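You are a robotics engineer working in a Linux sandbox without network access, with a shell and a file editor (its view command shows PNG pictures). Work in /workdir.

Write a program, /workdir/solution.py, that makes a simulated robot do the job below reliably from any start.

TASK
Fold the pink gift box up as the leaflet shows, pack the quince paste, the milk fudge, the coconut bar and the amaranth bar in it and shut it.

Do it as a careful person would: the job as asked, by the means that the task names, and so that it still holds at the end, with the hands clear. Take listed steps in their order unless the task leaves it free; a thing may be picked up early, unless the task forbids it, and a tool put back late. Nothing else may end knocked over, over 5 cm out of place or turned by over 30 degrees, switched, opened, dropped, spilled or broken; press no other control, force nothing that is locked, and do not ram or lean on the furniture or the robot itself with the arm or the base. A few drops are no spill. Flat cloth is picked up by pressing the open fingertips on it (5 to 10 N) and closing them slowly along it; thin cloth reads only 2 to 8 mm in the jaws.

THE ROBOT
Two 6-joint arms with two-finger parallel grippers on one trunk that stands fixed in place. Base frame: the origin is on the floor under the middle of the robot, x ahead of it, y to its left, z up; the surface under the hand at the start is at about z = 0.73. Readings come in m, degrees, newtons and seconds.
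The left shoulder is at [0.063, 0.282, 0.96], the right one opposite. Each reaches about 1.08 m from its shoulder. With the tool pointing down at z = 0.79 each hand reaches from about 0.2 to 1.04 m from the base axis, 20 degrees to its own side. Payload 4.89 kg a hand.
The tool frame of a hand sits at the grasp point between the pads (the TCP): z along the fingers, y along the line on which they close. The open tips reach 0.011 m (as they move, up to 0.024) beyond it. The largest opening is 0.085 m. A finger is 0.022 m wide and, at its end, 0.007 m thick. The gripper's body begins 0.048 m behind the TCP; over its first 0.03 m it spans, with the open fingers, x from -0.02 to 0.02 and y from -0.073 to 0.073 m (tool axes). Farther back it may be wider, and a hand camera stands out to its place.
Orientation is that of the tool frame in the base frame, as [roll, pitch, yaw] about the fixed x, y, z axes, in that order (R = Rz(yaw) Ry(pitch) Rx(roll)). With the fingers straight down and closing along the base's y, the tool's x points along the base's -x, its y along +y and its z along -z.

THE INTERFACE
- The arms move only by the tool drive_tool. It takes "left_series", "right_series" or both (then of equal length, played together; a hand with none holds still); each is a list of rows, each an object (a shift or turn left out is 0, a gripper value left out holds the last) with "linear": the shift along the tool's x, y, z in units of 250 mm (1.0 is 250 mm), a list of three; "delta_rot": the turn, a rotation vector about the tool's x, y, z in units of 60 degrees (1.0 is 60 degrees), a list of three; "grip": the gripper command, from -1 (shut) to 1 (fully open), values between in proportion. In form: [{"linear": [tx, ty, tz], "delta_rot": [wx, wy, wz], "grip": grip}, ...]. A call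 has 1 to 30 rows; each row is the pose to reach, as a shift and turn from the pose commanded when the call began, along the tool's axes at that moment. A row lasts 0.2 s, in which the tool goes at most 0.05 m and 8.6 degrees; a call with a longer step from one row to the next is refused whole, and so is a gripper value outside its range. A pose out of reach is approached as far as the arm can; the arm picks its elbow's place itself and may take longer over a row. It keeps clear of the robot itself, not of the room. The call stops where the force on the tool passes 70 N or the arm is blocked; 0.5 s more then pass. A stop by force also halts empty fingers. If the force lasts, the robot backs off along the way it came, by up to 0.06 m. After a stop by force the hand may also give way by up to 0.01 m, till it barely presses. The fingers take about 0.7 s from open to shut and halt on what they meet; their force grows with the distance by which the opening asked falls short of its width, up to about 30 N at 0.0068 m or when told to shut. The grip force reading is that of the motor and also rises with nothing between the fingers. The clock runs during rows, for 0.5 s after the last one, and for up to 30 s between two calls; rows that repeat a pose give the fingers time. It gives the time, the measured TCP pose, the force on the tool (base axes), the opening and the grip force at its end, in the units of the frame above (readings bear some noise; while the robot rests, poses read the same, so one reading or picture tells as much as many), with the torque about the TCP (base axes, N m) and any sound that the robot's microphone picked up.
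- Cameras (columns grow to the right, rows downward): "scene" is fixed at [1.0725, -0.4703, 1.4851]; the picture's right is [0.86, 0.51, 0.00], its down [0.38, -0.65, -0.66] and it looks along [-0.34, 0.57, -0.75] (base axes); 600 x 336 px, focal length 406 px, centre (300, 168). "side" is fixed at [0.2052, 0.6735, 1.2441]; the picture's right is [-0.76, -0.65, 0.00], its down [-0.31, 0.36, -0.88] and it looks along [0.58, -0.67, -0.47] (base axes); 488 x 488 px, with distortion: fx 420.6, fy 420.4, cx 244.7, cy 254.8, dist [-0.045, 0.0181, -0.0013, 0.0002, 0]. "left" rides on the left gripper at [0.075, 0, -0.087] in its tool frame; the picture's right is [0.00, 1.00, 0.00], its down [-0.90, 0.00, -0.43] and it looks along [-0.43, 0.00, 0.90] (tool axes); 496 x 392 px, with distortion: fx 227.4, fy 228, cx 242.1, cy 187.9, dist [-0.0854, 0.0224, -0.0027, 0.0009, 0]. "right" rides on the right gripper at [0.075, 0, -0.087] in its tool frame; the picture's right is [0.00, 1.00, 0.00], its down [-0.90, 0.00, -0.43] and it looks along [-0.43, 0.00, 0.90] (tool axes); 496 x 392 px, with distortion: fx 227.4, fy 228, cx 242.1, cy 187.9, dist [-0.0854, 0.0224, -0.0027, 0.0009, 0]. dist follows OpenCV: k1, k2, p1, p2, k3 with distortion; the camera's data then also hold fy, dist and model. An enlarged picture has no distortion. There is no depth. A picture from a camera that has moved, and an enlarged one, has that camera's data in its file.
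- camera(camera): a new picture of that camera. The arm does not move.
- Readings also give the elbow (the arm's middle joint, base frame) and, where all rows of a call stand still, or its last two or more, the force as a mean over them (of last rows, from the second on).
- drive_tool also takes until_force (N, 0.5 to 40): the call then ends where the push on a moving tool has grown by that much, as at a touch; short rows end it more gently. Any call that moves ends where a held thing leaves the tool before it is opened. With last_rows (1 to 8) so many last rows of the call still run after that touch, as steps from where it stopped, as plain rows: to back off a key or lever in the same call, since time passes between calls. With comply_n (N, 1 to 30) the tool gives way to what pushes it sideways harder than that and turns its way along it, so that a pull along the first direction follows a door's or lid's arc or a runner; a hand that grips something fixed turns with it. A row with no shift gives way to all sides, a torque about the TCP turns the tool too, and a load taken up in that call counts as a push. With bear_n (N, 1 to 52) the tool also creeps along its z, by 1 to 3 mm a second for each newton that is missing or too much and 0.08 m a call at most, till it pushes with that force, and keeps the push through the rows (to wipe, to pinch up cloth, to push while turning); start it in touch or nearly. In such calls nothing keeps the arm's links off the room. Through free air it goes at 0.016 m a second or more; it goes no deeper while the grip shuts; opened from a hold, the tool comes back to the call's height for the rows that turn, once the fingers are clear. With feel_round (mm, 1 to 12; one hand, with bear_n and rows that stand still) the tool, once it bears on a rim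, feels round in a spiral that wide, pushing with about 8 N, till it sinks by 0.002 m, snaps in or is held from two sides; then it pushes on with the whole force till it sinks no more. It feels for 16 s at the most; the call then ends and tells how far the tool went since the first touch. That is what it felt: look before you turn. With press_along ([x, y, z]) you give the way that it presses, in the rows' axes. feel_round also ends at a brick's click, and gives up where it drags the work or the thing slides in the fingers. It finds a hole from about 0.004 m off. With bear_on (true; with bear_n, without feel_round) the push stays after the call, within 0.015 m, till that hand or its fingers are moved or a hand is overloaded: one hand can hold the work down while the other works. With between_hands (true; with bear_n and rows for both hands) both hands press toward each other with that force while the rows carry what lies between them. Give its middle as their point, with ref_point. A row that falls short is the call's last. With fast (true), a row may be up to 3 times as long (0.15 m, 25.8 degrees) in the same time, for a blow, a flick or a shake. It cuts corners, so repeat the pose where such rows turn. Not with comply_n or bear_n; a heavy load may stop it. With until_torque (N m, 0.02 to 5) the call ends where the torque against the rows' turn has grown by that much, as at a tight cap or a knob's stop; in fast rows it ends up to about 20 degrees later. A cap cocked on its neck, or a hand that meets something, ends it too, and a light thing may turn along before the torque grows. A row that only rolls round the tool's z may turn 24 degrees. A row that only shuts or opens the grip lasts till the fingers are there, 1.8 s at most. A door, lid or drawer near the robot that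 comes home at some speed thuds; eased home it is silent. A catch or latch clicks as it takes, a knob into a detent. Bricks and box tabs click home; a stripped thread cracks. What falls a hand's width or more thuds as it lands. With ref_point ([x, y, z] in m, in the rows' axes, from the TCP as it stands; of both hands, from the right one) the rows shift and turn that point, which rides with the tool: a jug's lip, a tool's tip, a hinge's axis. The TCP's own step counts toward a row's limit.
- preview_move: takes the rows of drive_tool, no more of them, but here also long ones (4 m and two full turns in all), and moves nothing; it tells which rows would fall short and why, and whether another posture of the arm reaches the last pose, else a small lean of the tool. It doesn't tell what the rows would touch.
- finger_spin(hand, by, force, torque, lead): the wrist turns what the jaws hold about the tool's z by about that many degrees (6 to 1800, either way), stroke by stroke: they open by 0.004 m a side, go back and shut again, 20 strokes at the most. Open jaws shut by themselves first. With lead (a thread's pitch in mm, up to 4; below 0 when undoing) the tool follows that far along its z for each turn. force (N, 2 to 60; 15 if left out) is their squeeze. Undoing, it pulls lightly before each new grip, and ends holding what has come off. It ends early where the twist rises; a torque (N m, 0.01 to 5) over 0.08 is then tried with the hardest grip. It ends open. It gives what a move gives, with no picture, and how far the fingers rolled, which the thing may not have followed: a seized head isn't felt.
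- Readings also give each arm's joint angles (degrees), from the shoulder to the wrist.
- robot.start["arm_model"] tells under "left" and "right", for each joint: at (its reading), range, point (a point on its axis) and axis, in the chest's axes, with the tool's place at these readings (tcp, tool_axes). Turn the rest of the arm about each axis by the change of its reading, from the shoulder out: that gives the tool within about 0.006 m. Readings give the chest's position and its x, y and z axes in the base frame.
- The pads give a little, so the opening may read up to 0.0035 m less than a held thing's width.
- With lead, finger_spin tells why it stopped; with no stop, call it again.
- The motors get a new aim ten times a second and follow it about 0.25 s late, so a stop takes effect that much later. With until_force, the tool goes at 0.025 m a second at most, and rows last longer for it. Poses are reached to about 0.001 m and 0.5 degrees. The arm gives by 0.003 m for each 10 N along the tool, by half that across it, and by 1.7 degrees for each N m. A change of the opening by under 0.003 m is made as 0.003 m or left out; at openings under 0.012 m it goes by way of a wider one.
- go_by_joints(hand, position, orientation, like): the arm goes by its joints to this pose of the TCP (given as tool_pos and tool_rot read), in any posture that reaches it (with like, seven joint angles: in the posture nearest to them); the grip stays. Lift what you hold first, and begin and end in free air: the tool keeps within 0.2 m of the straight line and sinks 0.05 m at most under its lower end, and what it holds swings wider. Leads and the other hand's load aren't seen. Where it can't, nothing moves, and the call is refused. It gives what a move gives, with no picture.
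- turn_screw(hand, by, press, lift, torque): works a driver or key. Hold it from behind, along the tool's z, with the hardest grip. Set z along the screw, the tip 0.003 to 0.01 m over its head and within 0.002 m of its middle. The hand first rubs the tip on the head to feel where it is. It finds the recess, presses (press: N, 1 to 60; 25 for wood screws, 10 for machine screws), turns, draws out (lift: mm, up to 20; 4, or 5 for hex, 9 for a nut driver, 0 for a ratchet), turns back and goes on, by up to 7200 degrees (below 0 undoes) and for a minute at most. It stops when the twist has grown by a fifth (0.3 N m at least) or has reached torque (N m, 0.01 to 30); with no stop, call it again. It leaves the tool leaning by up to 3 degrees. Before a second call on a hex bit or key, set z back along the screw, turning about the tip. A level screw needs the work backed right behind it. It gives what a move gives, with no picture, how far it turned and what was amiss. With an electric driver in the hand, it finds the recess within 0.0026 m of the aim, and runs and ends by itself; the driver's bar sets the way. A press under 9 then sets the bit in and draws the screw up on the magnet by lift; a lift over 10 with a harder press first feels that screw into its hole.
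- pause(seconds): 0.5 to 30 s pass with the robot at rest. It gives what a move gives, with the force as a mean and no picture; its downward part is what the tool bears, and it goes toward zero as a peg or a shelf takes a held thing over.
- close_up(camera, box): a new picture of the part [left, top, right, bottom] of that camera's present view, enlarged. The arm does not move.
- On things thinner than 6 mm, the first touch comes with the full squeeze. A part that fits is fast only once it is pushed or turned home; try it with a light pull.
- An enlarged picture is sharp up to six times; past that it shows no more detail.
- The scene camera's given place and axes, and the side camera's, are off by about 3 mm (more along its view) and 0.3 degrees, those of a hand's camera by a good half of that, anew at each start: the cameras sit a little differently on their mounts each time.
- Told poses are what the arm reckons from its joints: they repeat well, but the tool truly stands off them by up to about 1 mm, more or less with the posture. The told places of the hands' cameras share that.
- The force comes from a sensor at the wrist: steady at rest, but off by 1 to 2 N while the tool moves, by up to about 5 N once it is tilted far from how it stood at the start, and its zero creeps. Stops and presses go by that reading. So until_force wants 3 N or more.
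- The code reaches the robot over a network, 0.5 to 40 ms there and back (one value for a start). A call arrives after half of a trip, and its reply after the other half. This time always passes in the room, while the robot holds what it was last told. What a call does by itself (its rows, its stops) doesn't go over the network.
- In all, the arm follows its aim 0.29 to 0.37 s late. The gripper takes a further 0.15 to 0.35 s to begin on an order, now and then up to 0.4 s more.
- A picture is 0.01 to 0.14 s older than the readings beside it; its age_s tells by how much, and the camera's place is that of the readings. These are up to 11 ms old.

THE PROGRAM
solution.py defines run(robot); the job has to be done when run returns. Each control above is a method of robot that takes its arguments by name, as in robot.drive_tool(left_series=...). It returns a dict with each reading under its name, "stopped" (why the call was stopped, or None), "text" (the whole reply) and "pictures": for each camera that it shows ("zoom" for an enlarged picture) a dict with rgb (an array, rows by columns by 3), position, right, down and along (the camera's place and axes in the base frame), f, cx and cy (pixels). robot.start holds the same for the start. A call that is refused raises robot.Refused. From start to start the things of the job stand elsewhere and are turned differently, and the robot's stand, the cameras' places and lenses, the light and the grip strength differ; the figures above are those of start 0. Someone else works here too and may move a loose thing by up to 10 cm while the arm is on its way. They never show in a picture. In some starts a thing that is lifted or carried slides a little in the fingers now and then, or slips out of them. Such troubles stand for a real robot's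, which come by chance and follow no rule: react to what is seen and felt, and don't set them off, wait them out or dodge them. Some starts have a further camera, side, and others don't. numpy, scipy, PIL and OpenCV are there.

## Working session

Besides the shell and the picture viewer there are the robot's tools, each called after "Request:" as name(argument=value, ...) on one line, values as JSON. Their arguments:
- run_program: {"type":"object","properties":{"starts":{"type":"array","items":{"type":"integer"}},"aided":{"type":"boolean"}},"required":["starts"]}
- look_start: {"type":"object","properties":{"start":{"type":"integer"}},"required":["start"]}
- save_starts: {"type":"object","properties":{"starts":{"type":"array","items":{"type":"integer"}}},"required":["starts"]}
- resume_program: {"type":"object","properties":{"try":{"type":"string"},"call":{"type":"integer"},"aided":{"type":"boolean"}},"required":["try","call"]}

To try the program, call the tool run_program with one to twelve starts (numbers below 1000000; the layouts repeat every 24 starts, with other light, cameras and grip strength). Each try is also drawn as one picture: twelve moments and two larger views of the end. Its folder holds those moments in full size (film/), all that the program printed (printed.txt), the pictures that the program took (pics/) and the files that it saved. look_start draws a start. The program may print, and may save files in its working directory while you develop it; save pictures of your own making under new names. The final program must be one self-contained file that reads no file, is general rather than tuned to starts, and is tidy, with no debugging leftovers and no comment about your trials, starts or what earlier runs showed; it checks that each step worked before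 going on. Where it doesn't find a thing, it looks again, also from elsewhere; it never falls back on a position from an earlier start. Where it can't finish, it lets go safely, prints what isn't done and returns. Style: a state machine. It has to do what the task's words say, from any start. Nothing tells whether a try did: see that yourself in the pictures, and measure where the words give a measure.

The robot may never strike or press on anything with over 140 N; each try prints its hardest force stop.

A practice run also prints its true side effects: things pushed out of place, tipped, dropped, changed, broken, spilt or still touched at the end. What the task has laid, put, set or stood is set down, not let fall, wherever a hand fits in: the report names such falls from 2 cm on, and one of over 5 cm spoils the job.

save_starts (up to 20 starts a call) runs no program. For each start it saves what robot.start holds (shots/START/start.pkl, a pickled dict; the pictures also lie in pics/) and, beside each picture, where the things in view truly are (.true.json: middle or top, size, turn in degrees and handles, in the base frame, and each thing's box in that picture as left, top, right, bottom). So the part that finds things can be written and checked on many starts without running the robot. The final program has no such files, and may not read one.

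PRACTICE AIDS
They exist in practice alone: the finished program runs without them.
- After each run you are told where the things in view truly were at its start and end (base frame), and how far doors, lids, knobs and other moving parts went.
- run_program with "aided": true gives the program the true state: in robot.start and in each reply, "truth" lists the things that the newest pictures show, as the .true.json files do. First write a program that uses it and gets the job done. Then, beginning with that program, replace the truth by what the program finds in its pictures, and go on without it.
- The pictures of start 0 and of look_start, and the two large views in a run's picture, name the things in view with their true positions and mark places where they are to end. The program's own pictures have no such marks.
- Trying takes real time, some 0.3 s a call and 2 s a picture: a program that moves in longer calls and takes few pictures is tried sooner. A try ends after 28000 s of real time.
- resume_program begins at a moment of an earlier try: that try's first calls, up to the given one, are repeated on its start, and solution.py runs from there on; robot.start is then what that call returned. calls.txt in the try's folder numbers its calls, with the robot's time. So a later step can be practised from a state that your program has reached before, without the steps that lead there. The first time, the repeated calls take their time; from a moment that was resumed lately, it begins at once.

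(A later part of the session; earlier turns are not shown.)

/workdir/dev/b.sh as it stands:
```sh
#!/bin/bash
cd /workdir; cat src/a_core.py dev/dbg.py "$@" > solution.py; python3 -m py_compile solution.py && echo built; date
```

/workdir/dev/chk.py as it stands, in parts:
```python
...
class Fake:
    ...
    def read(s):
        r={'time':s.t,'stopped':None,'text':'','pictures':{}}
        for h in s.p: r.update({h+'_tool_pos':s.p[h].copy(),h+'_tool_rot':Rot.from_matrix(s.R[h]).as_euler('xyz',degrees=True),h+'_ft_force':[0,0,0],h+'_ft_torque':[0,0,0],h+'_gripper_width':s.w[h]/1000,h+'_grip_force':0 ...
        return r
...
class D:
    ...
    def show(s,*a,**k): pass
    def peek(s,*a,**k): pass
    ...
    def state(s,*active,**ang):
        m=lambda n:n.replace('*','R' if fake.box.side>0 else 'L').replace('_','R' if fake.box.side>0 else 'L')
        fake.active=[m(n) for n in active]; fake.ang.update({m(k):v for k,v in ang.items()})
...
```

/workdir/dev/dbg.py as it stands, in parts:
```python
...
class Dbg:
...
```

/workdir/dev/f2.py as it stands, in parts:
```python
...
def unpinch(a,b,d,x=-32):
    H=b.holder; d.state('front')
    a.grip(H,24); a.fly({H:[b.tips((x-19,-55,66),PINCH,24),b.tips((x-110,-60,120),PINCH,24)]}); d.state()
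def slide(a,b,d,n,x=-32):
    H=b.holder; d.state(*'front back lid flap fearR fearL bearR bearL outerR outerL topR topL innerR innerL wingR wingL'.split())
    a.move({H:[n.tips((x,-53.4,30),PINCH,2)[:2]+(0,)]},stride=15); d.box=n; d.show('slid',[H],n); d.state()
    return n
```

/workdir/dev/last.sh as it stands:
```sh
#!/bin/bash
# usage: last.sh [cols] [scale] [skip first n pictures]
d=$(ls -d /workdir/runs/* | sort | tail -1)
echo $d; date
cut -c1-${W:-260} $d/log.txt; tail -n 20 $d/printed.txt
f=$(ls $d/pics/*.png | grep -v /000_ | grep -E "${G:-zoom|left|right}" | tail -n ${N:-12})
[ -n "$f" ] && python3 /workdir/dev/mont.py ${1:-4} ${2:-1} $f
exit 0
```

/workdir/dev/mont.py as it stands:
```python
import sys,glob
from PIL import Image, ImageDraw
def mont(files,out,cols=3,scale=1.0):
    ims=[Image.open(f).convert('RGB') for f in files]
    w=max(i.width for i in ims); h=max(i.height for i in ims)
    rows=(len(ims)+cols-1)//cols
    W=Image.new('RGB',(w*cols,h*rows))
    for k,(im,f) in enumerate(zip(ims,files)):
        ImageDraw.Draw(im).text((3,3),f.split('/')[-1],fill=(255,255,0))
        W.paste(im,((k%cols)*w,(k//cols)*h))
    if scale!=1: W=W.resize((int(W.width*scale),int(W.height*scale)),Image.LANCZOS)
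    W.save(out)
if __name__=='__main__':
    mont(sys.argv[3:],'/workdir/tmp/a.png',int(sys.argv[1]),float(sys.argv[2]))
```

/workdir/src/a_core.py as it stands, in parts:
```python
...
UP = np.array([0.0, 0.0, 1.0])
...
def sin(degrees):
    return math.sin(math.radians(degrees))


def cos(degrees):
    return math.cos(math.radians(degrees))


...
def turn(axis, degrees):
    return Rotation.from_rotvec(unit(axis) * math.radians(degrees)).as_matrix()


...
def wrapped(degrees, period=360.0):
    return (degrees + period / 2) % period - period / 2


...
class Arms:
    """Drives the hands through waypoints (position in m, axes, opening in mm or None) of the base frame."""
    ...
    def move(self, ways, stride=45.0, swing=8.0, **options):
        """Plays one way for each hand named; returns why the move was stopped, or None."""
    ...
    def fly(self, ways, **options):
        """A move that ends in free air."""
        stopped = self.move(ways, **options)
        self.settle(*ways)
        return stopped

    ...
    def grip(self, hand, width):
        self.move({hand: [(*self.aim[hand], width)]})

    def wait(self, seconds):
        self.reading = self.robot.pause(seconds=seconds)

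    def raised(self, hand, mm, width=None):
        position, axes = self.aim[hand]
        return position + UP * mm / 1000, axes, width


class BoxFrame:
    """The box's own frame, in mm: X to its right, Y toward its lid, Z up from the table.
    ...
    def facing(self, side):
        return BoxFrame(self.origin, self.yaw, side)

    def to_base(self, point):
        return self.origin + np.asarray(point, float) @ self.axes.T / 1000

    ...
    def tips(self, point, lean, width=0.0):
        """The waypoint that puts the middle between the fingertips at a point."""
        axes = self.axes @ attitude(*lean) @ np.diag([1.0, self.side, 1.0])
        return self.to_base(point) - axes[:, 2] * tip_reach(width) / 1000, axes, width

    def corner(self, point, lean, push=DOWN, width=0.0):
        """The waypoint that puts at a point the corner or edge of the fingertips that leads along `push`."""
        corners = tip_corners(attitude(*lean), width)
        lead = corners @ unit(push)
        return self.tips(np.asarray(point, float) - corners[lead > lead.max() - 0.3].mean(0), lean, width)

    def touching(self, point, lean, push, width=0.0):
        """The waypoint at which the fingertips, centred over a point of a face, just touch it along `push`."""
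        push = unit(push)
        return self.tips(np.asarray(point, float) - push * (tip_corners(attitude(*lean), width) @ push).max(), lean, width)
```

```bash
cd /workdir; N=8 W=230 dev/last.sh 4 0.75
```

```text
/workdir/runs/035_start7
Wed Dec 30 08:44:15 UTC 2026
[159.2] eased | l t=[82.6 -6.2  7.7] e=[-0.8 -0.2 -0.3] F=[-0.4  0.   0.5] w=14.4/0.1 box 592,-79,1,-90 liw=97.7 low=89.5 lwt=81.4 lfe=89.5 lbe=89.4 fw=90 rfe=92.2 rbe=87.9 llw=-1.1 
    peek box 592,-79,1,-90 lwt=82.1 fw=89.9 rfe=92.2 liw=97.1 low=89.5 lfe=89.5 lbe=89.4 llw=-1.1 rbe=87.9
[164.7] pressed | l t=[82.  -6.3 53.4] e=[0. 0. 0.] F=[-0.1 -4.4 14. ] box 592,-79,1,-90 lwt=90.4 fw=89.9 liw=90.1 low=90.2 rfe=92.2 lfe=89.8 lbe=89.7 llw=-1.1 rbe=87.9  heard: click, click
    peek box 592,-79,1,-90 lwt=90.4 fw=89.9 rfe=92.2 liw=90.1 low=89.5 llw=-1.1 lfe=89.5 lbe=89.4 rbe=87.9
[174.6] pinched | l t=[-30.8 -52.8  29.9] e=[ 1.2  0.6 -0.1] F=[-0.4 -0.9  0.6] w=1.9/16.9 box 592,-79,1,-90 fw=90 lfe=89.5 lwt=90.4 liw=90.1 low=89.5 lbe=89.4 bw=87.1 rfe=92.2 l=1.7 rlw=0.6 
[176.1] slid | l t=[-31.  -53.6  30. ] e=[ 1.  -0.1 -0. ] F=[ 0.2 -0.6  1.3] w=1.9/16.9 box 592,-30,1,-90 fw=90 lfe=89.5 lwt=90.4 liw=90.1 low=89.5 lbe=89.4 bw=87.1 rfe=92.2 l=1.7 llw=-1.1 
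[180.5] under | r t=[207.8 -61.4 -14.6] e=[0. 0. 0.] F=[ 1.5 -0.3  0. ] box 592,-30,1,-90 fw=90 lfe=89.5 lwt=90.4 liw=90.1 low=89.5 lbe=89.4 bw=87.1 
    peek box 592,-29,1,-90 riw=6.7 fw=90 rwt=7.9 lfe=89.5 lwt=90.4 liw=90 low=89.5 rlw=0.6 row=82.9 rfe=92.1
[184.0] 90 | r t=[115.1  -4.6  76.3] e=[0.3 0.4 0.5] F=[ 2.5 -0.5 -0.4] w=54.4/0.1 box 592,-29,1,-90 riw=6.7 fw=90 rwt=7.9 lfe=89.5 lwt=90.4 liw=90 low=89.5 rlw=0.6 row=82.8 rfe=92.1 
    peek box 592,-29,1,-90 rwt=71.6 riw=12.9 row=90.5 fw=90 rfe=92.1 lfe=89.5 rbe=90.1 lwt=90.4 liw=90 low=89.5
[186.0] 85 | r t=[75.2 -5.8 52.4] e=[-0.1  0.1  0.4] F=[ 1.  -0.3  1.1] w=54.7/0.4 box 592,-29,1,-90 rwt=71.4 riw=12.9 row=90.5 fw=90 rfe=92.1 lfe=89.5 rbe=90.1 lwt=90.4 liw=90 low=89.5 
[189.2] astride | r t=[75.4 -5.8  7.9] e=[0. 0. 0.] F=[-0.9  0.5  1.4] w=22.1/0.8 box 592,-30,1,-90 riw=57.5 row=90.4 rwt=102.9 rfe=91.4 rbe=89.9 fw=90.1 lfe=89.5 lwt=90.4 liw=90 low=89.5 stopped in row 14 (right hand): the held t
    peek box 592,-30,1,-90 riw=106.5 row=90 rwt=73.9 rfe=89.5 rbe=89.5 fw=90.1 lfe=89.5 lwt=90.4 liw=90 low=89.5
[190.9] shut | r t=[83.  -5.7  8.9] e=[0.5 0.2 0.9] F=[0.3 1.2 2.5] w=6.4/23.0 box 592,-30,1,-90 riw=106.5 row=90 rwt=73.9 rfe=89.5 rbe=89.5 fw=90.1 lfe=89.5 lwt=90.4 liw=90 low=89.5 
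[192.4] eased | r t=[83.  -6.1  7.8] e=[-0.4 -0.2 -0.2] F=[ 0.6 -0.1 -0.6] w=14.4/0.0 box 592,-30,1,-90 riw=98.4 row=89.5 rwt=80.8 rfe=89.5 rbe=89.5 fw=90.1 lfe=89.5 lwt=90.4 liw=90 low=89.5 
    peek box 592,-30,1,-90 rwt=81.6 fw=90.1 lfe=89.5 riw=97.6 row=89.5 rfe=89.5 lwt=90.4 rbe=89.4 rlw=0.6 liw=90
[197.8] pressed | r t=[81.6 -5.4 53.3] e=[0. 0. 0.] F=[ 0.5 -2.6 16.6] box 592,-30,1,-90 rwt=91.6 fw=90 riw=88.8 row=90.2 lfe=89.5 rfe=89.9 rbe=89.7 lwt=90.4 rlw=0.6 liw=90  heard: click, click
    peek box 592,-30,1,-90 rwt=91.6 fw=90 lfe=89.5 rlw=0.6 riw=88.8 row=89.5 lwt=90.4 liw=90 rfe=89.5 low=89.5
```

View /workdir/tmp/a.png

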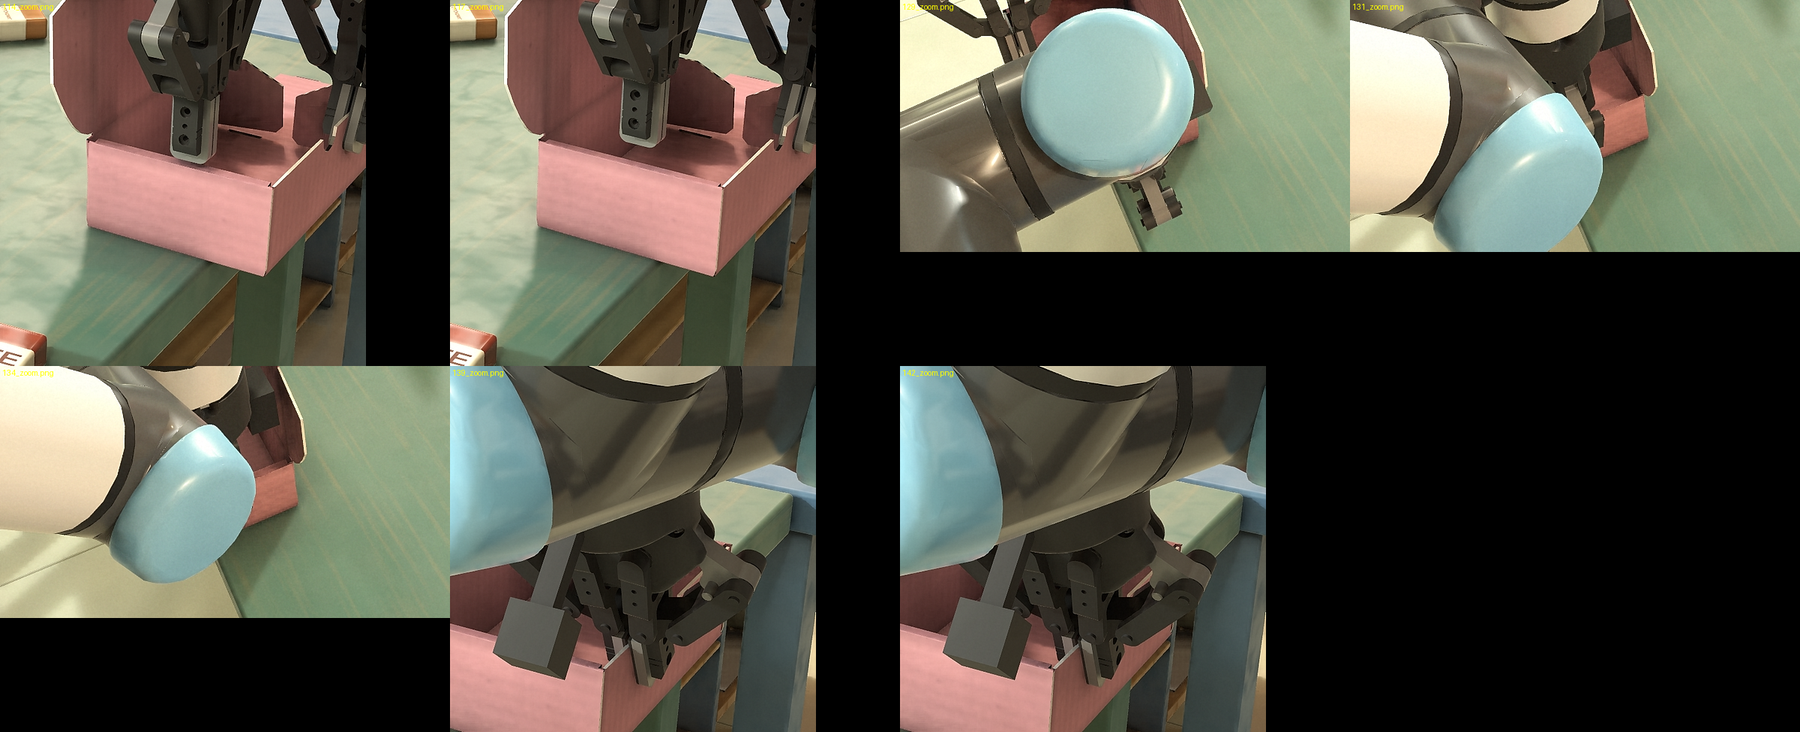

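```bash
cd /workdir; tail -n 2 runs/035_start7/calls.txt | paste -sd' ' ; cat > dev/f3.py <<'EOF'
def pack(a,b,d,side,y,place,yaw):
    b=b.facing(side); W=b.worker; d.box=b
    tilt=20 if y>0 else 6
    s=BoxFrame((*place,0.73),b.yaw+wrapped(yaw-b.yaw,180),side); L=(tilt,-90,-90)
    a.fly({W:[s.tips((0,-20,130),L,82),s.tips((0,0,40),L,82)]}); a.fly({W:[s.tips((0,0,8),L,82)]},stride=16)
    a.move({W:[s.tips((0,0,8),L,58)[:2]+(55,)]}); d.show('gripped',[W],s)
    def over(x,yy,z,roll):
        p,R,_=b.tips((x,yy,z),L,58); Q=turn(b.axes[:,1],-roll*side); c=b.to_base((x,yy,z))
        return c+Q@(p-c),Q@R,None
    a.fly({W:[a.raised(W,110),over(36,y-15,115,0),over(36,y,50,8)]}); d.show('carried',[W],b)
    a.fly({W:[over(36,y,8+1.6+4+0.7,8)]},stride=14); d.show('down',[W],b)
    a.grip(W,63); d.peek((0,0,20),0.1)
    a.fly({W:[over(34,y-5,60,8),over(40,y-25,120,0),over(170,-50,140,0)]})
TOP=(0,0,180)
def hold_lid(a,b,d,x=-22):
    H=b.holder; L=(15,180,180); d.state('flap')
    a.fly({H:[b.tips((-130,30,240),L,40),b.tips((x-12,55,225),L,40),b.tips((x,55,172),L,40)]})
    a.move({H:[b.tips((x,54.5,172),L,2)[:2]+(0,)]*3}); d.show('lid held',[H],b)
def free_lid(a,b,d,x=-22):
    H=b.holder; L=(15,180,180); d.state('flap')
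    a.grip(H,30); a.fly({H:[b.tips((x-12,55,225),L,30),b.tips((-170,10,220),(25,180,-130),30)]})
def wing(a,b,d,top=146):
    W=b.worker; d.state('wing*','flap')
    K=np.array([(-30,50,40,-90),(0,50,30,-90),(60,50,-10,-90),(110,50,-40,-90),(150,50,-60,-90)])
    def at(t,r=30):
        lean=[np.interp(t,K[:,0],K[:,i]) for i in (1,2,3)]; n=np.array([-sin(t),-cos(t),0])
        return b.touching(np.array([77.8+r*cos(t),54-r*sin(t),116])-0.8*n,lean,n)
    a.fly({W:[b.tips((190,20,150),(45,20,-90)),b.tips((170,95,125),(50,40,-90)),at(-30)]})
    a.move({W:[at(t) for t in np.linspace(-30,top,12)]},stride=30); a.wait(5); d.peek((40,40,120),0.13); d.show('wing',box=b)
    a.fly({W:[at(t) for t in (125,100,80,65)]+[b.tips((170,0,130),(45,-10,-90))]},stride=30); d.show('rest',[W],b); d.state('flap',wing_=86)
def flap(a,b,d,x=-22,top=112):
    H=b.holder; p,R,_=b.tips((x,54.5,172),(15,180,180),2); c=b.to_base((0,54.5,157.7)); d.state('flap')
    def at(t,w=None,out=0):
        Q=turn(b.axes[:,0]*b.side,t); return c+Q@(p+UP*out/1000-c),Q@R,w
    a.move({H:[at(t) for t in np.linspace(0,top,9)]}); a.wait(4); d.peek((0,30,120),0.15); d.show('flap',[H],b)
    a.move({H:[at(t) for t in np.linspace(top,66,4)]}); a.grip(H,30); d.state(flap=66)
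    a.fly({H:[at(66,30,50),b.tips((-170,-40,220),(25,180,-130),30)]}); d.peek((0,30,120),0.15)
def shut(a,b,d):
    W,H=b.worker,b.holder; B=(35,120,100); d.state('lid','flap','wingR','wingL','back')
    a.fly({H:[b.tips((-170,110,200),(30,150,150),0),b.tips((-30,110,70),B,0),b.corner((-10,55,25),B,(0,-1,0))]}); d.show('backed',[H],b)
    w=38
    def ridge(l): return np.array([0,53.4-104.5*sin(l),53.2+104.5*cos(l)])
    def by_front(l,f,tilt,gap=0,s=29):
        along=np.array([0,-sin(l+f),cos(l+f)]); out=np.array([0,cos(l+f),sin(l+f)]); across=np.array([0,cos(tilt),sin(tilt)])
        lift=max(0,6.5*across@out)
        return b.tips(ridge(l)+s*along+out*(0.8+gap+lift)+across*w/2,(tilt,-90,-90),w)
    def by_back(l,tilt,u=73):
        out=np.array([0,cos(l),sin(l)]); across=np.array([0,cos(tilt),sin(tilt)])
        return b.tips(np.array([0,53.4-u*sin(l),53.2+u*cos(l)])+out*(0.8+max(0,-6.5*across@out))-across*w/2,(tilt,-90,-90),w)
    a.fly({W:[b.tips((120,-30,240),(15,-60,-90),w),by_front(0,62,15,35),by_front(0,62,15,6)]})
    a.move({W:[by_front(*k) for k in ((3,68,15),(15,74,18),(30,82,22),(45,92,26),(55,104,28))]},stride=15); d.peek((0,0,70),0.13); d.show('55',[W],b)
    a.move({W:[by_front(*k) for k in ((61,112,28),(65,110,28),(69,106,28))]},stride=6); d.peek((0,0,70),0.13); d.show('69',[W],b)
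    a.fly({H:[b.tips((-30,110,70),B,0),b.tips((-170,110,200),(30,150,150),0)]})
    a.move({W:[by_back(*k) for k in ((71,20),(75,8),(81,-4),(87,-10),(91.5,-12))]},stride=8); a.wait(4); d.peek((0,0,50),0.13); d.show('shut',[W],b)
    a.fly({W:[a.raised(W,100)]}); a.wait(5); d.peek((0,0,50),0.13)
EOF
cat > dev/r.py <<'EOF'
def run(robot):
    a=Arms(robot); b=BoxFrame((0.592,-0.0297,0.73),-90.03,1); d=Dbg(a,b)
    d.state(front=90,back=88,lid=2,fearR=90,bearR=90,fearL=90,bearL=90,outerR=90,topR=90,innerR=90,outerL=90,topL=90,innerL=90)
    a.fly({'right':[b.tips((190,-40,140),(10,0,-90))]})
    b=slide(a,b,d,BoxFrame((0.66,-0.03,0.73),-90.03,1)); unpinch(a,b,d); a.fly({'left':[b.tips((-190,-40,160),(10,180,-90))]})
    pack(a,b,d,1,24.5,(0.85,-0.24),-138)
    pack(a,b,d,-1,24.5,(0.608,0.176),96)
    pack(a,b,d,1,-16.5,(0.983,-0.207),64)
    pack(a,b,d,-1,-16.5,(0.685,0.267),85)
    d.box=b
    hold_lid(a,b,d); wing(a,b,d); free_lid(a,b,d)
    b=d.box=b.facing(-1)
    hold_lid(a,b,d); wing(a,b,d); flap(a,b,d)
    shut(a,b,d)
EOF
dev/b.sh dev/f1.py dev/f2.py dev/f3.py dev/r.py;  python3 dev/chk.py 8
```

```text
107 198.8 s drive_tool 108 198.8 s close_up
built
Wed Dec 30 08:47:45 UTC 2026
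9 pack:343 N=11 r:wingR -4(6, pad); r:flap -7(6, knuck); r:lid -5(6, link); r:topR 7(10, sup); r:innerR 7(10, sup)
10 pack:344 N=3 r:bearR 7(1, sup); r:outerR 0(2, link); r:topR -2(2, link); r:innerR -2(2, link)
11 pack:345 N=1 r:bearR 3(0, sup); r:outerR 0(0, link); r:topR -0(0, link); r:innerR -0(0, link)
12 pack:346 N=8 r:bearR 6(0, sup); r:outerR 7(0, sup); r:topR 2(0, sup); r:innerR 2(0, sup)
16 pack:343 N=10 l:topL 7(9, sup); l:innerL 7(9, sup)
17 pack:344 N=3 l:bearL 7(2, sup); l:outerL 0(2, link); l:topL -2(2, link); l:innerL -2(2, link)
18 pack:345 N=1 l:bearL 3(0, sup); l:outerL 0(0, link); l:topL -0(0, link); l:innerL -0(0, link)
19 pack:346 N=8 l:bearL 6(0, sup); l:outerL 7(0, sup); l:topL 2(0, sup); l:innerL 2(0, sup)
20 pack:338 N=12 r:wingR 3(2, pad); r:IK -1(11,)
21 pack:338 N=2 r:IK -1(0,)
22 pack:339 N=1 r:IK -1(0,)
23 pack:343 N=14 r:IK -1(0,); r:wingR -4(9, sup); r:lid -3(9, pad); r:flap -7(9, knuck)
24 pack:344 N=3 r:fearR 6(2, link); r:outerR 4(2, link); r:topR 3(2, link); r:innerR 3(2, link)
25 pack:345 N=1 r:fearR 4(0, sup); r:outerR 6(0, link); r:topR 5(0, sup); r:innerR 1(0, sup)
26 pack:346 N=7 r:fearR 5(0, sup); r:outerR 7(0, sup); r:topR 2(0, sup); r:innerR 2(0, sup)
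31 pack:344 N=3 l:fearL 6(2, link); l:outerL 4(2, link); l:topL 3(2, link); l:innerL 3(2, link)
32 pack:345 N=1 l:fearL 4(0, sup); l:outerL 6(0, link); l:topL 5(0, sup); l:innerL 1(0, sup)
33 pack:346 N=7 l:fearL 5(0, sup); l:outerL 7(0, sup); l:topL 2(0, sup); l:innerL 2(0, sup)
46 flap:368 N=17 r:front 6(16, palm); r:IK -1(16,)
47 flap:369 N=7 r:front 6(0, palm); r:IK -1(0,)
55 shut:387 N=7 l:front 7(6, pad)
calls 56 time 133
```

```bash
cd /workdir; python3 - <<'EOF'
s=open('dev/f3.py').read()
s=s.replace("a.fly({W:[s.tips((0,-20,130),L,82),","a.fly({W:[b.tips((210,-20,140),(10,0,-90),82),s.tips((0,-20,130),L,82),")
s=s.replace("[a.raised(W,110),over(36,y-15,115,0),over(36,y,50,8)]","[a.raised(W,110),over(210,-20,120,0),over(120,-35,110,0),over(35,y-25,100,6),over(35,y,50,11)]").replace("over(36,y,8+1.6+4+0.7,8)","over(35,y,8+1.6+5.5+0.7,11)").replace("over(34,y-5,60,8)","over(28,y-5,60,11)")
s=s.replace("(15,180,180)","(30,180,180)").replace("x-12,55,225","x-28,55,225").replace("top=112","top=100").replace("(-130,30,240)","(-150,30,240)")
open('dev/f3.py','w').write(s)
s=open('dev/r.py').read()
s=s.replace("1,24.5,(0.85,-0.24),-138","1,24.5,(0.983,-0.207),64").replace("1,-16.5,(0.983,-0.207),64","1,-16.5,(0.85,-0.24),-138")
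open('dev/r.py','w').write(s)
EOF
dev/b.sh dev/f1.py dev/f2.py dev/f3.py dev/r.py;  python3 dev/chk.py 4
```

```text
built
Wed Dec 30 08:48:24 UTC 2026
10 pack:344 N=3 r:topR 2(2, link); r:innerR 2(2, link)
11 pack:345 N=1 r:topR 4(0, link); r:innerR 3(0, sup)
17 pack:344 N=3 l:topL 2(2, link); l:innerL 2(2, link)
18 pack:345 N=1 l:topL 4(0, link); l:innerL 3(0, sup)
25 pack:345 N=1 r:innerR 3(0, sup)
32 pack:345 N=1 l:innerL 3(0, sup)
calls 56 time 138
```

Request:
resume_program(try="035_start7", call=107, aided=true)

```text
start 7: the program ran to its end; ended at 355 s after 74 calls; force stops 0; side effects: none; picture: runs/036_start7/film.png
truly, at the start (base frame, m): pink gift box middle [0.775, -0.052, 0.731], turned -98.0 degrees; quince paste middle [0.608, 0.176, 0.739], turned 96.0 degrees; pink gift box inside top [0.779, -0.052, 0.732], turned -98.0 degrees; milk fudge middle [0.85, -0.25, 0.739], turned -138.0 degrees; coconut bar middle [0.983, -0.207, 0.739], turned 64.0 degrees; amaranth bar middle [0.685, 0.267, 0.739], turned 85.0 degrees; brass wing nut middle [0.79, 0.397, 0.83], turned -90.0 degrees; pink gift box right front ear middle [0.683, -0.146, 0.731], turned to -0.0 degrees (shut 90.0, open 0.0); pink gift box right inner wall middle [0.751, -0.218, 0.731], turned to 0.0 degrees (shut 90.0, open 0.0); pink gift box right wall top middle [0.755, -0.191, 0.731], turned to 0.0 degrees (shut 90.0, open 0.0); pink gift box right outer wall middle [0.759, -0.163, 0.731], turned to -0.0 degrees (shut 90.0, open 0.0); mill bridge middle [0.79, 0.461, 0.819], turned -90.0 degrees; pink gift box left front ear middle [0.714, 0.065, 0.731], turned to -0.0 degrees (shut 90.0, open 0.0); pink gift box front wall middle [0.697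, -0.04, 0.731], turned to 0.0 degrees (shut 90.0, open 0.0); pink gift box left inner wall middle [0.8, 0.114, 0.731], turned to 0.0 degrees (shut 90.0, open 0.0); pink gift box left wall top middle [0.796, 0.087, 0.731], turned to 0.0 degrees (shut 90.0, open 0.0)
truly, at the end (base frame, m): pink gift box middle [0.66, -0.02, 0.731], turned -93.0 degrees; quince paste middle [0.696, 0.014, 0.741], turned 88.0 degrees; pink gift box inside top [0.664, -0.02, 0.732], turned -93.0 degrees; milk fudge middle [0.659, -0.063, 0.741], turned -93.0 degrees; coconut bar middle [0.693, -0.062, 0.741], turned 87.0 degrees; amaranth bar middle [0.662, 0.014, 0.741], turned 88.0 degrees; pink gift box tuck flap middle [0.602, -0.017, 0.839], turned to 38.8 degrees (shut 90.0, open 0.0); pink gift box lid middle [0.668, -0.02, 0.812], turned to 55.0 degrees (shut 90.0, open 0.0); pink gift box right lid wing middle [0.653, -0.098, 0.797], turned to 87.5 degrees (shut 90.0, open 0.0); pink gift box left lid wing middle [0.66, 0.059, 0.797], turned to 87.5 degrees (shut 90.0, open 0.0); pink gift box right wall top middle [0.656, -0.103, 0.783], turned to 91.5 degrees (shut 90.0, open 0.0); pink gift box front wall middle [0.607, -0.017, 0.757], turned to 90.3 degrees (shut 90.0, open 0.0); pink gift box left wall top middle [0.664, 0.064, 0.783], turned to 90.3 degrees (shut 90.0, open 0.0); pink gift box right front ear middle [0.626, -0.102, 0.755], turned to 89.5 degrees (shut 90.0, open 0.0); pink gift box right inner wall middle [0.656, -0.101, 0.757], turned to 88.7 degrees (shut 90.0, open 0.0); pink gift box right outer wall middle [0.656, -0.106, 0.757], turned to 89.5 degrees (shut 90.0, open 0.0)
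truly, parts that move: pink gift box right front ear turns from 90 (shut) to 0 (open) degrees: -0 at the start, -0 to 92.2 on the way, 89.5 at the end; pink gift box right inner wall turns from 90 (shut) to 0 (open) degrees: 0 at the start, 0 to 106.5 on the way, 88.7 at the end; pink gift box right wall top turns from 90 (shut) to 0 (open) degrees: 0 at the start, 0 to 102.9 on the way, 91.5 at the end; pink gift box right outer wall turns from 90 (shut) to 0 (open) degrees: -0 at the start, -0 to 90.5 on the way, 89.5 at the end; pink gift box left front ear turns from 90 (shut) to 0 (open) degrees: -0 at the start, -0 to 89.8 on the way, 89.5 at the end; pink gift box front wall turns from 90 (shut) to 0 (open) degrees: 0 at the start, 0 to 90.3 on the way, 90.3 at the end; pink gift box left inner wall turns from 90 (shut) to 0 (open) degrees: 0 at the start, 0 to 107 on the way, 89.9 at the end; pink gift box left wall top turns from 90 (shut) to 0 (open) degrees: 0 at the start, 0 to 90.4 on the way, 90.3 at the end
```

```bash
cd /workdir; N=12 W=215 dev/last.sh 4 0.8 | sed -E 's/ [lr](fe|be|wt|iw|ow)=[0-9.]+//g'
```

```text
/workdir/runs/036_start7
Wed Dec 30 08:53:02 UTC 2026
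[201.8] slid | l t=[-32.  -53.6  29.9] e=[-0.  -0.2 -0.1] F=[-0.7 -1.2  0.2] w=1.9/16.8 box 660,-29,1,-90 fw=90.2 bw=89.3 l=1.6 llw=-1.1 
[214.1] gripped | r t=[-0.   0.7  7.1] e=[-0.1  0.7 -0.8] F=[-0.5  0.9 -1. ] w=57.9/7.4 box 660,-29,1,-90 llw=-1.1 tf=1 l=1.6 fw=90.2 bw=89.3 
[218.6] carried | r t=[34.2 25.3 49.8] e=[0. 0. 0.] F=[-0.1  1.  -0.6] w=57.9/7.0 box 660,-29,1,-90 l=1.6 bw=89.3 rlw=0.6 fw=90.2 
[219.9] down | r t=[35.1 25.1 15.9] e=[0. 0. 0.] F=[0.5 0.2 0.2] w=57.9/6.5 box 660,-29,1,-90 bw=89.3 fw=90.2 l=1.6 rlw=0.6 
    peek box 660,-29,1,-90 bw=89.3 fw=90.2 l=1.6 rlw=0.6
[228.6] gripped | l t=[ 0.1 -0.1  7.6] e=[ 0.  -0.4  0.3] F=[-1.1  1.   1.4] w=55.0/1.3 box 660,-29,1,-90 rlw=0.6 llw=-1.1 
[231.7] carried | l t=[34.8 24.2 49.4] e=[0. 0. 0.] F=[-1.5  0.9  0.4] w=54.7/1.2 box 660,-29,1,-90 l=1.6 bw=89.3 llw=-1.1 fw=90.2 
[233.0] down | l t=[35.7 25.5 14.6] e=[0. 0. 0.] F=[-1.2  1.4  0.5] w=54.7/1.0 box 660,-29,1,-90 bw=89.3 fw=90.2 l=1.6 llw=-1.1 
    peek box 660,-29,1,-90 bw=89.4 fw=90.2 l=1.6 llw=-1.1
[242.7] gripped | r t=[0.2 0.7 7.7] e=[0.2 0.7 0.1] F=[ 0.1  0.1 -0.8] w=56.0/2.6 box 660,-29,1,-90 llw=-1.1 rlw=0.6 tf=1 l=1.6 fw=90.2 
[246.6] carried | r t=[ 35.6 -16.7  51.4] e=[0. 0. 0.] F=[0.3 0.2 0.3] w=56.0/2.6 box 660,-29,1,-90 fw=90.2 l=1.6 bw=89.4 rlw=0.6 
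[247.9] down | r t=[ 35.7 -16.8  15.2] e=[0. 0. 0.] F=[-0.4  0.1 -0.2] w=56.0/3.0 box 660,-29,1,-90 fw=90.2 bw=89.4 l=1.6 
    peek box 660,-29,1,-90 fw=90.2 bw=89.4 l=1.6
[256.7] gripped | l t=[ 0.4 -0.3  6.9] e=[ 0.4 -0.2 -0.7] F=[-1.   0.5 -0.2] w=56.3/2.6 box 660,-29,1,-90 rlw=0.6 tf=1 l=1.6 
[260.0] carried | l t=[ 35.  -16.4  49.1] e=[0. 0. 0.] F=[-0.2  0.4  0.3] w=56.3/3.3 box 660,-29,1,-90 fw=90.2 l=1.6 bw=89.4 llw=-1.1 
[261.4] down | l t=[ 35.4 -16.6  15.1] e=[0. 0. 0.] F=[-0.8  0.2  1.1] w=56.3/2.9 box 660,-29,1,-90 fw=90.2 bw=89.4 l=1.6 
    peek box 660,-29,1,-90 fw=90.2 bw=89.4 l=1.6
[270.6] lid held | l t=[-22.3  54.6 172. ] e=[-0.2  0.1 -0. ] F=[-0.3 -1.   0.8] w=1.9/16.8 box 660,-29,1,-90 tf=0.3 llw=-1.1 rlw=0.6 bw=89.4 
    peek box 659,-28,1,-90 tf=1 rlw=141.3 l=-0.9 llw=-1.1 bw=89.7
[283.3] wing | l t=[-22.6  54.5 172. ] e=[-0.5 -0.  -0. ] F=[-1.2 -0.4  0.7] w=1.9/16.3 | r t=[ 58.1  30.  115.9] e=[ 0.1  0.1 -0.2] F=[ 1.9 -0.3 -0.5] box 659,-28,1,-90 tf=1 rlw=141.3 l=-0.9 llw=-
[286.0] rest | r t=[169.5  -0.7 129.4] e=[0. 0. 0.] F=[ 1.1 -0.9 -0.3] box 659,-29,1,-90 tf=0.7 l=-0.6 llw=-1.1 rlw=82.2 
[295.5] lid held | r t=[-22.   54.4 172.2] e=[ 0.  -0.1  0.2] F=[-1.6 -0.5 -0.1] w=1.9/16.3 box 659,-29,1,-90 tf=0.8 l=-0.6 rlw=82.2 llw=-1.1 bw=89.7 
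    peek box 658,-29,1,-90 tf=1.4 llw=144.4 l=-1.2 rlw=82.2 bw=89.8 fw=90.2
[308.4] wing | l t=[ 58.1  29.5 116.8] e=[ 0.2 -0.3  0.8] F=[-0.5 -0.4  1.6] | r t=[-22.   54.4 172.2] e=[ 0.  -0.2  0.2] F=[-2.7 -0.9 -0.1] w=1.9/17.3 box 658,-29,1,-90 tf=1.4 llw=144.4 l=-1.2 rlw=82.2 liw
[311.1] rest | l t=[169.7  -0.6 130.6] e=[0. 0. 0.] F=[ 0.2 -0.4  1.2] box 659,-29,1,-90 tf=0.9 l=-0.7 rlw=82.2 llw=83.9 bw=89.8 
    peek box 700,-27,5,-90 t4 tf=74.3 rlw=82.1 l=13.7 llw=83.8 fw=90.2
[319.8] flap | r t=[-20.9  39.5 159.2] e=[ 0.7 -0.3  0.3] F=[-3.5 -1.  -1.4] w=1.9/17.0 box 700,-27,5,-90 t4 tf=74.3 rlw=82.1 l=13.7 llw=83.8 fw=90.2  stops so far: 1
    peek box 701,-27,1,-90 llw=83.8 tf=41.7 rlw=82.1 l=1.5 fw=90.2
[330.8] backed | r t=[-5.4 65.  19.5] e=[0. 0. 0.] F=[-3.  -0.5  1.1] box 663,-16,1,-97 bw=91.3 l=1.3 rlw=82.1 llw=83.8  stops so far: 2
    peek box 660,-20,1,-93 bw=89.9 tf=41.8 l=68.8 fw=90.2 rlw=87.6 llw=87.6
[336.6] 55 | l t=[  0.  -26.7  95. ] e=[ 0.1 -0.2 -0.3] F=[-1.   1.3  1.6] w=38.1/0.1 box 660,-20,1,-93 bw=89.8 tf=41.8 l=68.9 fw=90.2 rlw=87.6 llw=87.6  stops so far: 2
    peek box 660,-20,1,-93 bw=91.5 tf=41.7 l=81.7 fw=90.2 rlw=87.6
[338.5] 69 | l t=[  0.  -30.3  70.5] e=[ 0.1  0.3 -0.3] F=[-0.5  2.   1.9] w=38.1/0.0 box 660,-20,1,-93 bw=91.5 tf=41.7 l=81.7 fw=90.2 rlw=87.6  stops so far: 2
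    peek box 660,-20,1,-93 l=87.1 tf=38.8 fw=90.3 rlw=87.7 bw=91.5
[347.7] shut | l t=[ -0.7 -37.7  58.4] e=[-0.6  0.5  0.9] F=[0.3 0.4 3.6] w=38.1/0.9 box 660,-20,1,-93 l=87.1 tf=38.8 fw=90.3 rlw=87.7 bw=91.5  stops so far: 2
    peek box 660,-20,1,-93 tf=38.8 l=55 rlw=87.5 llw=87.5 fw=90.3
```

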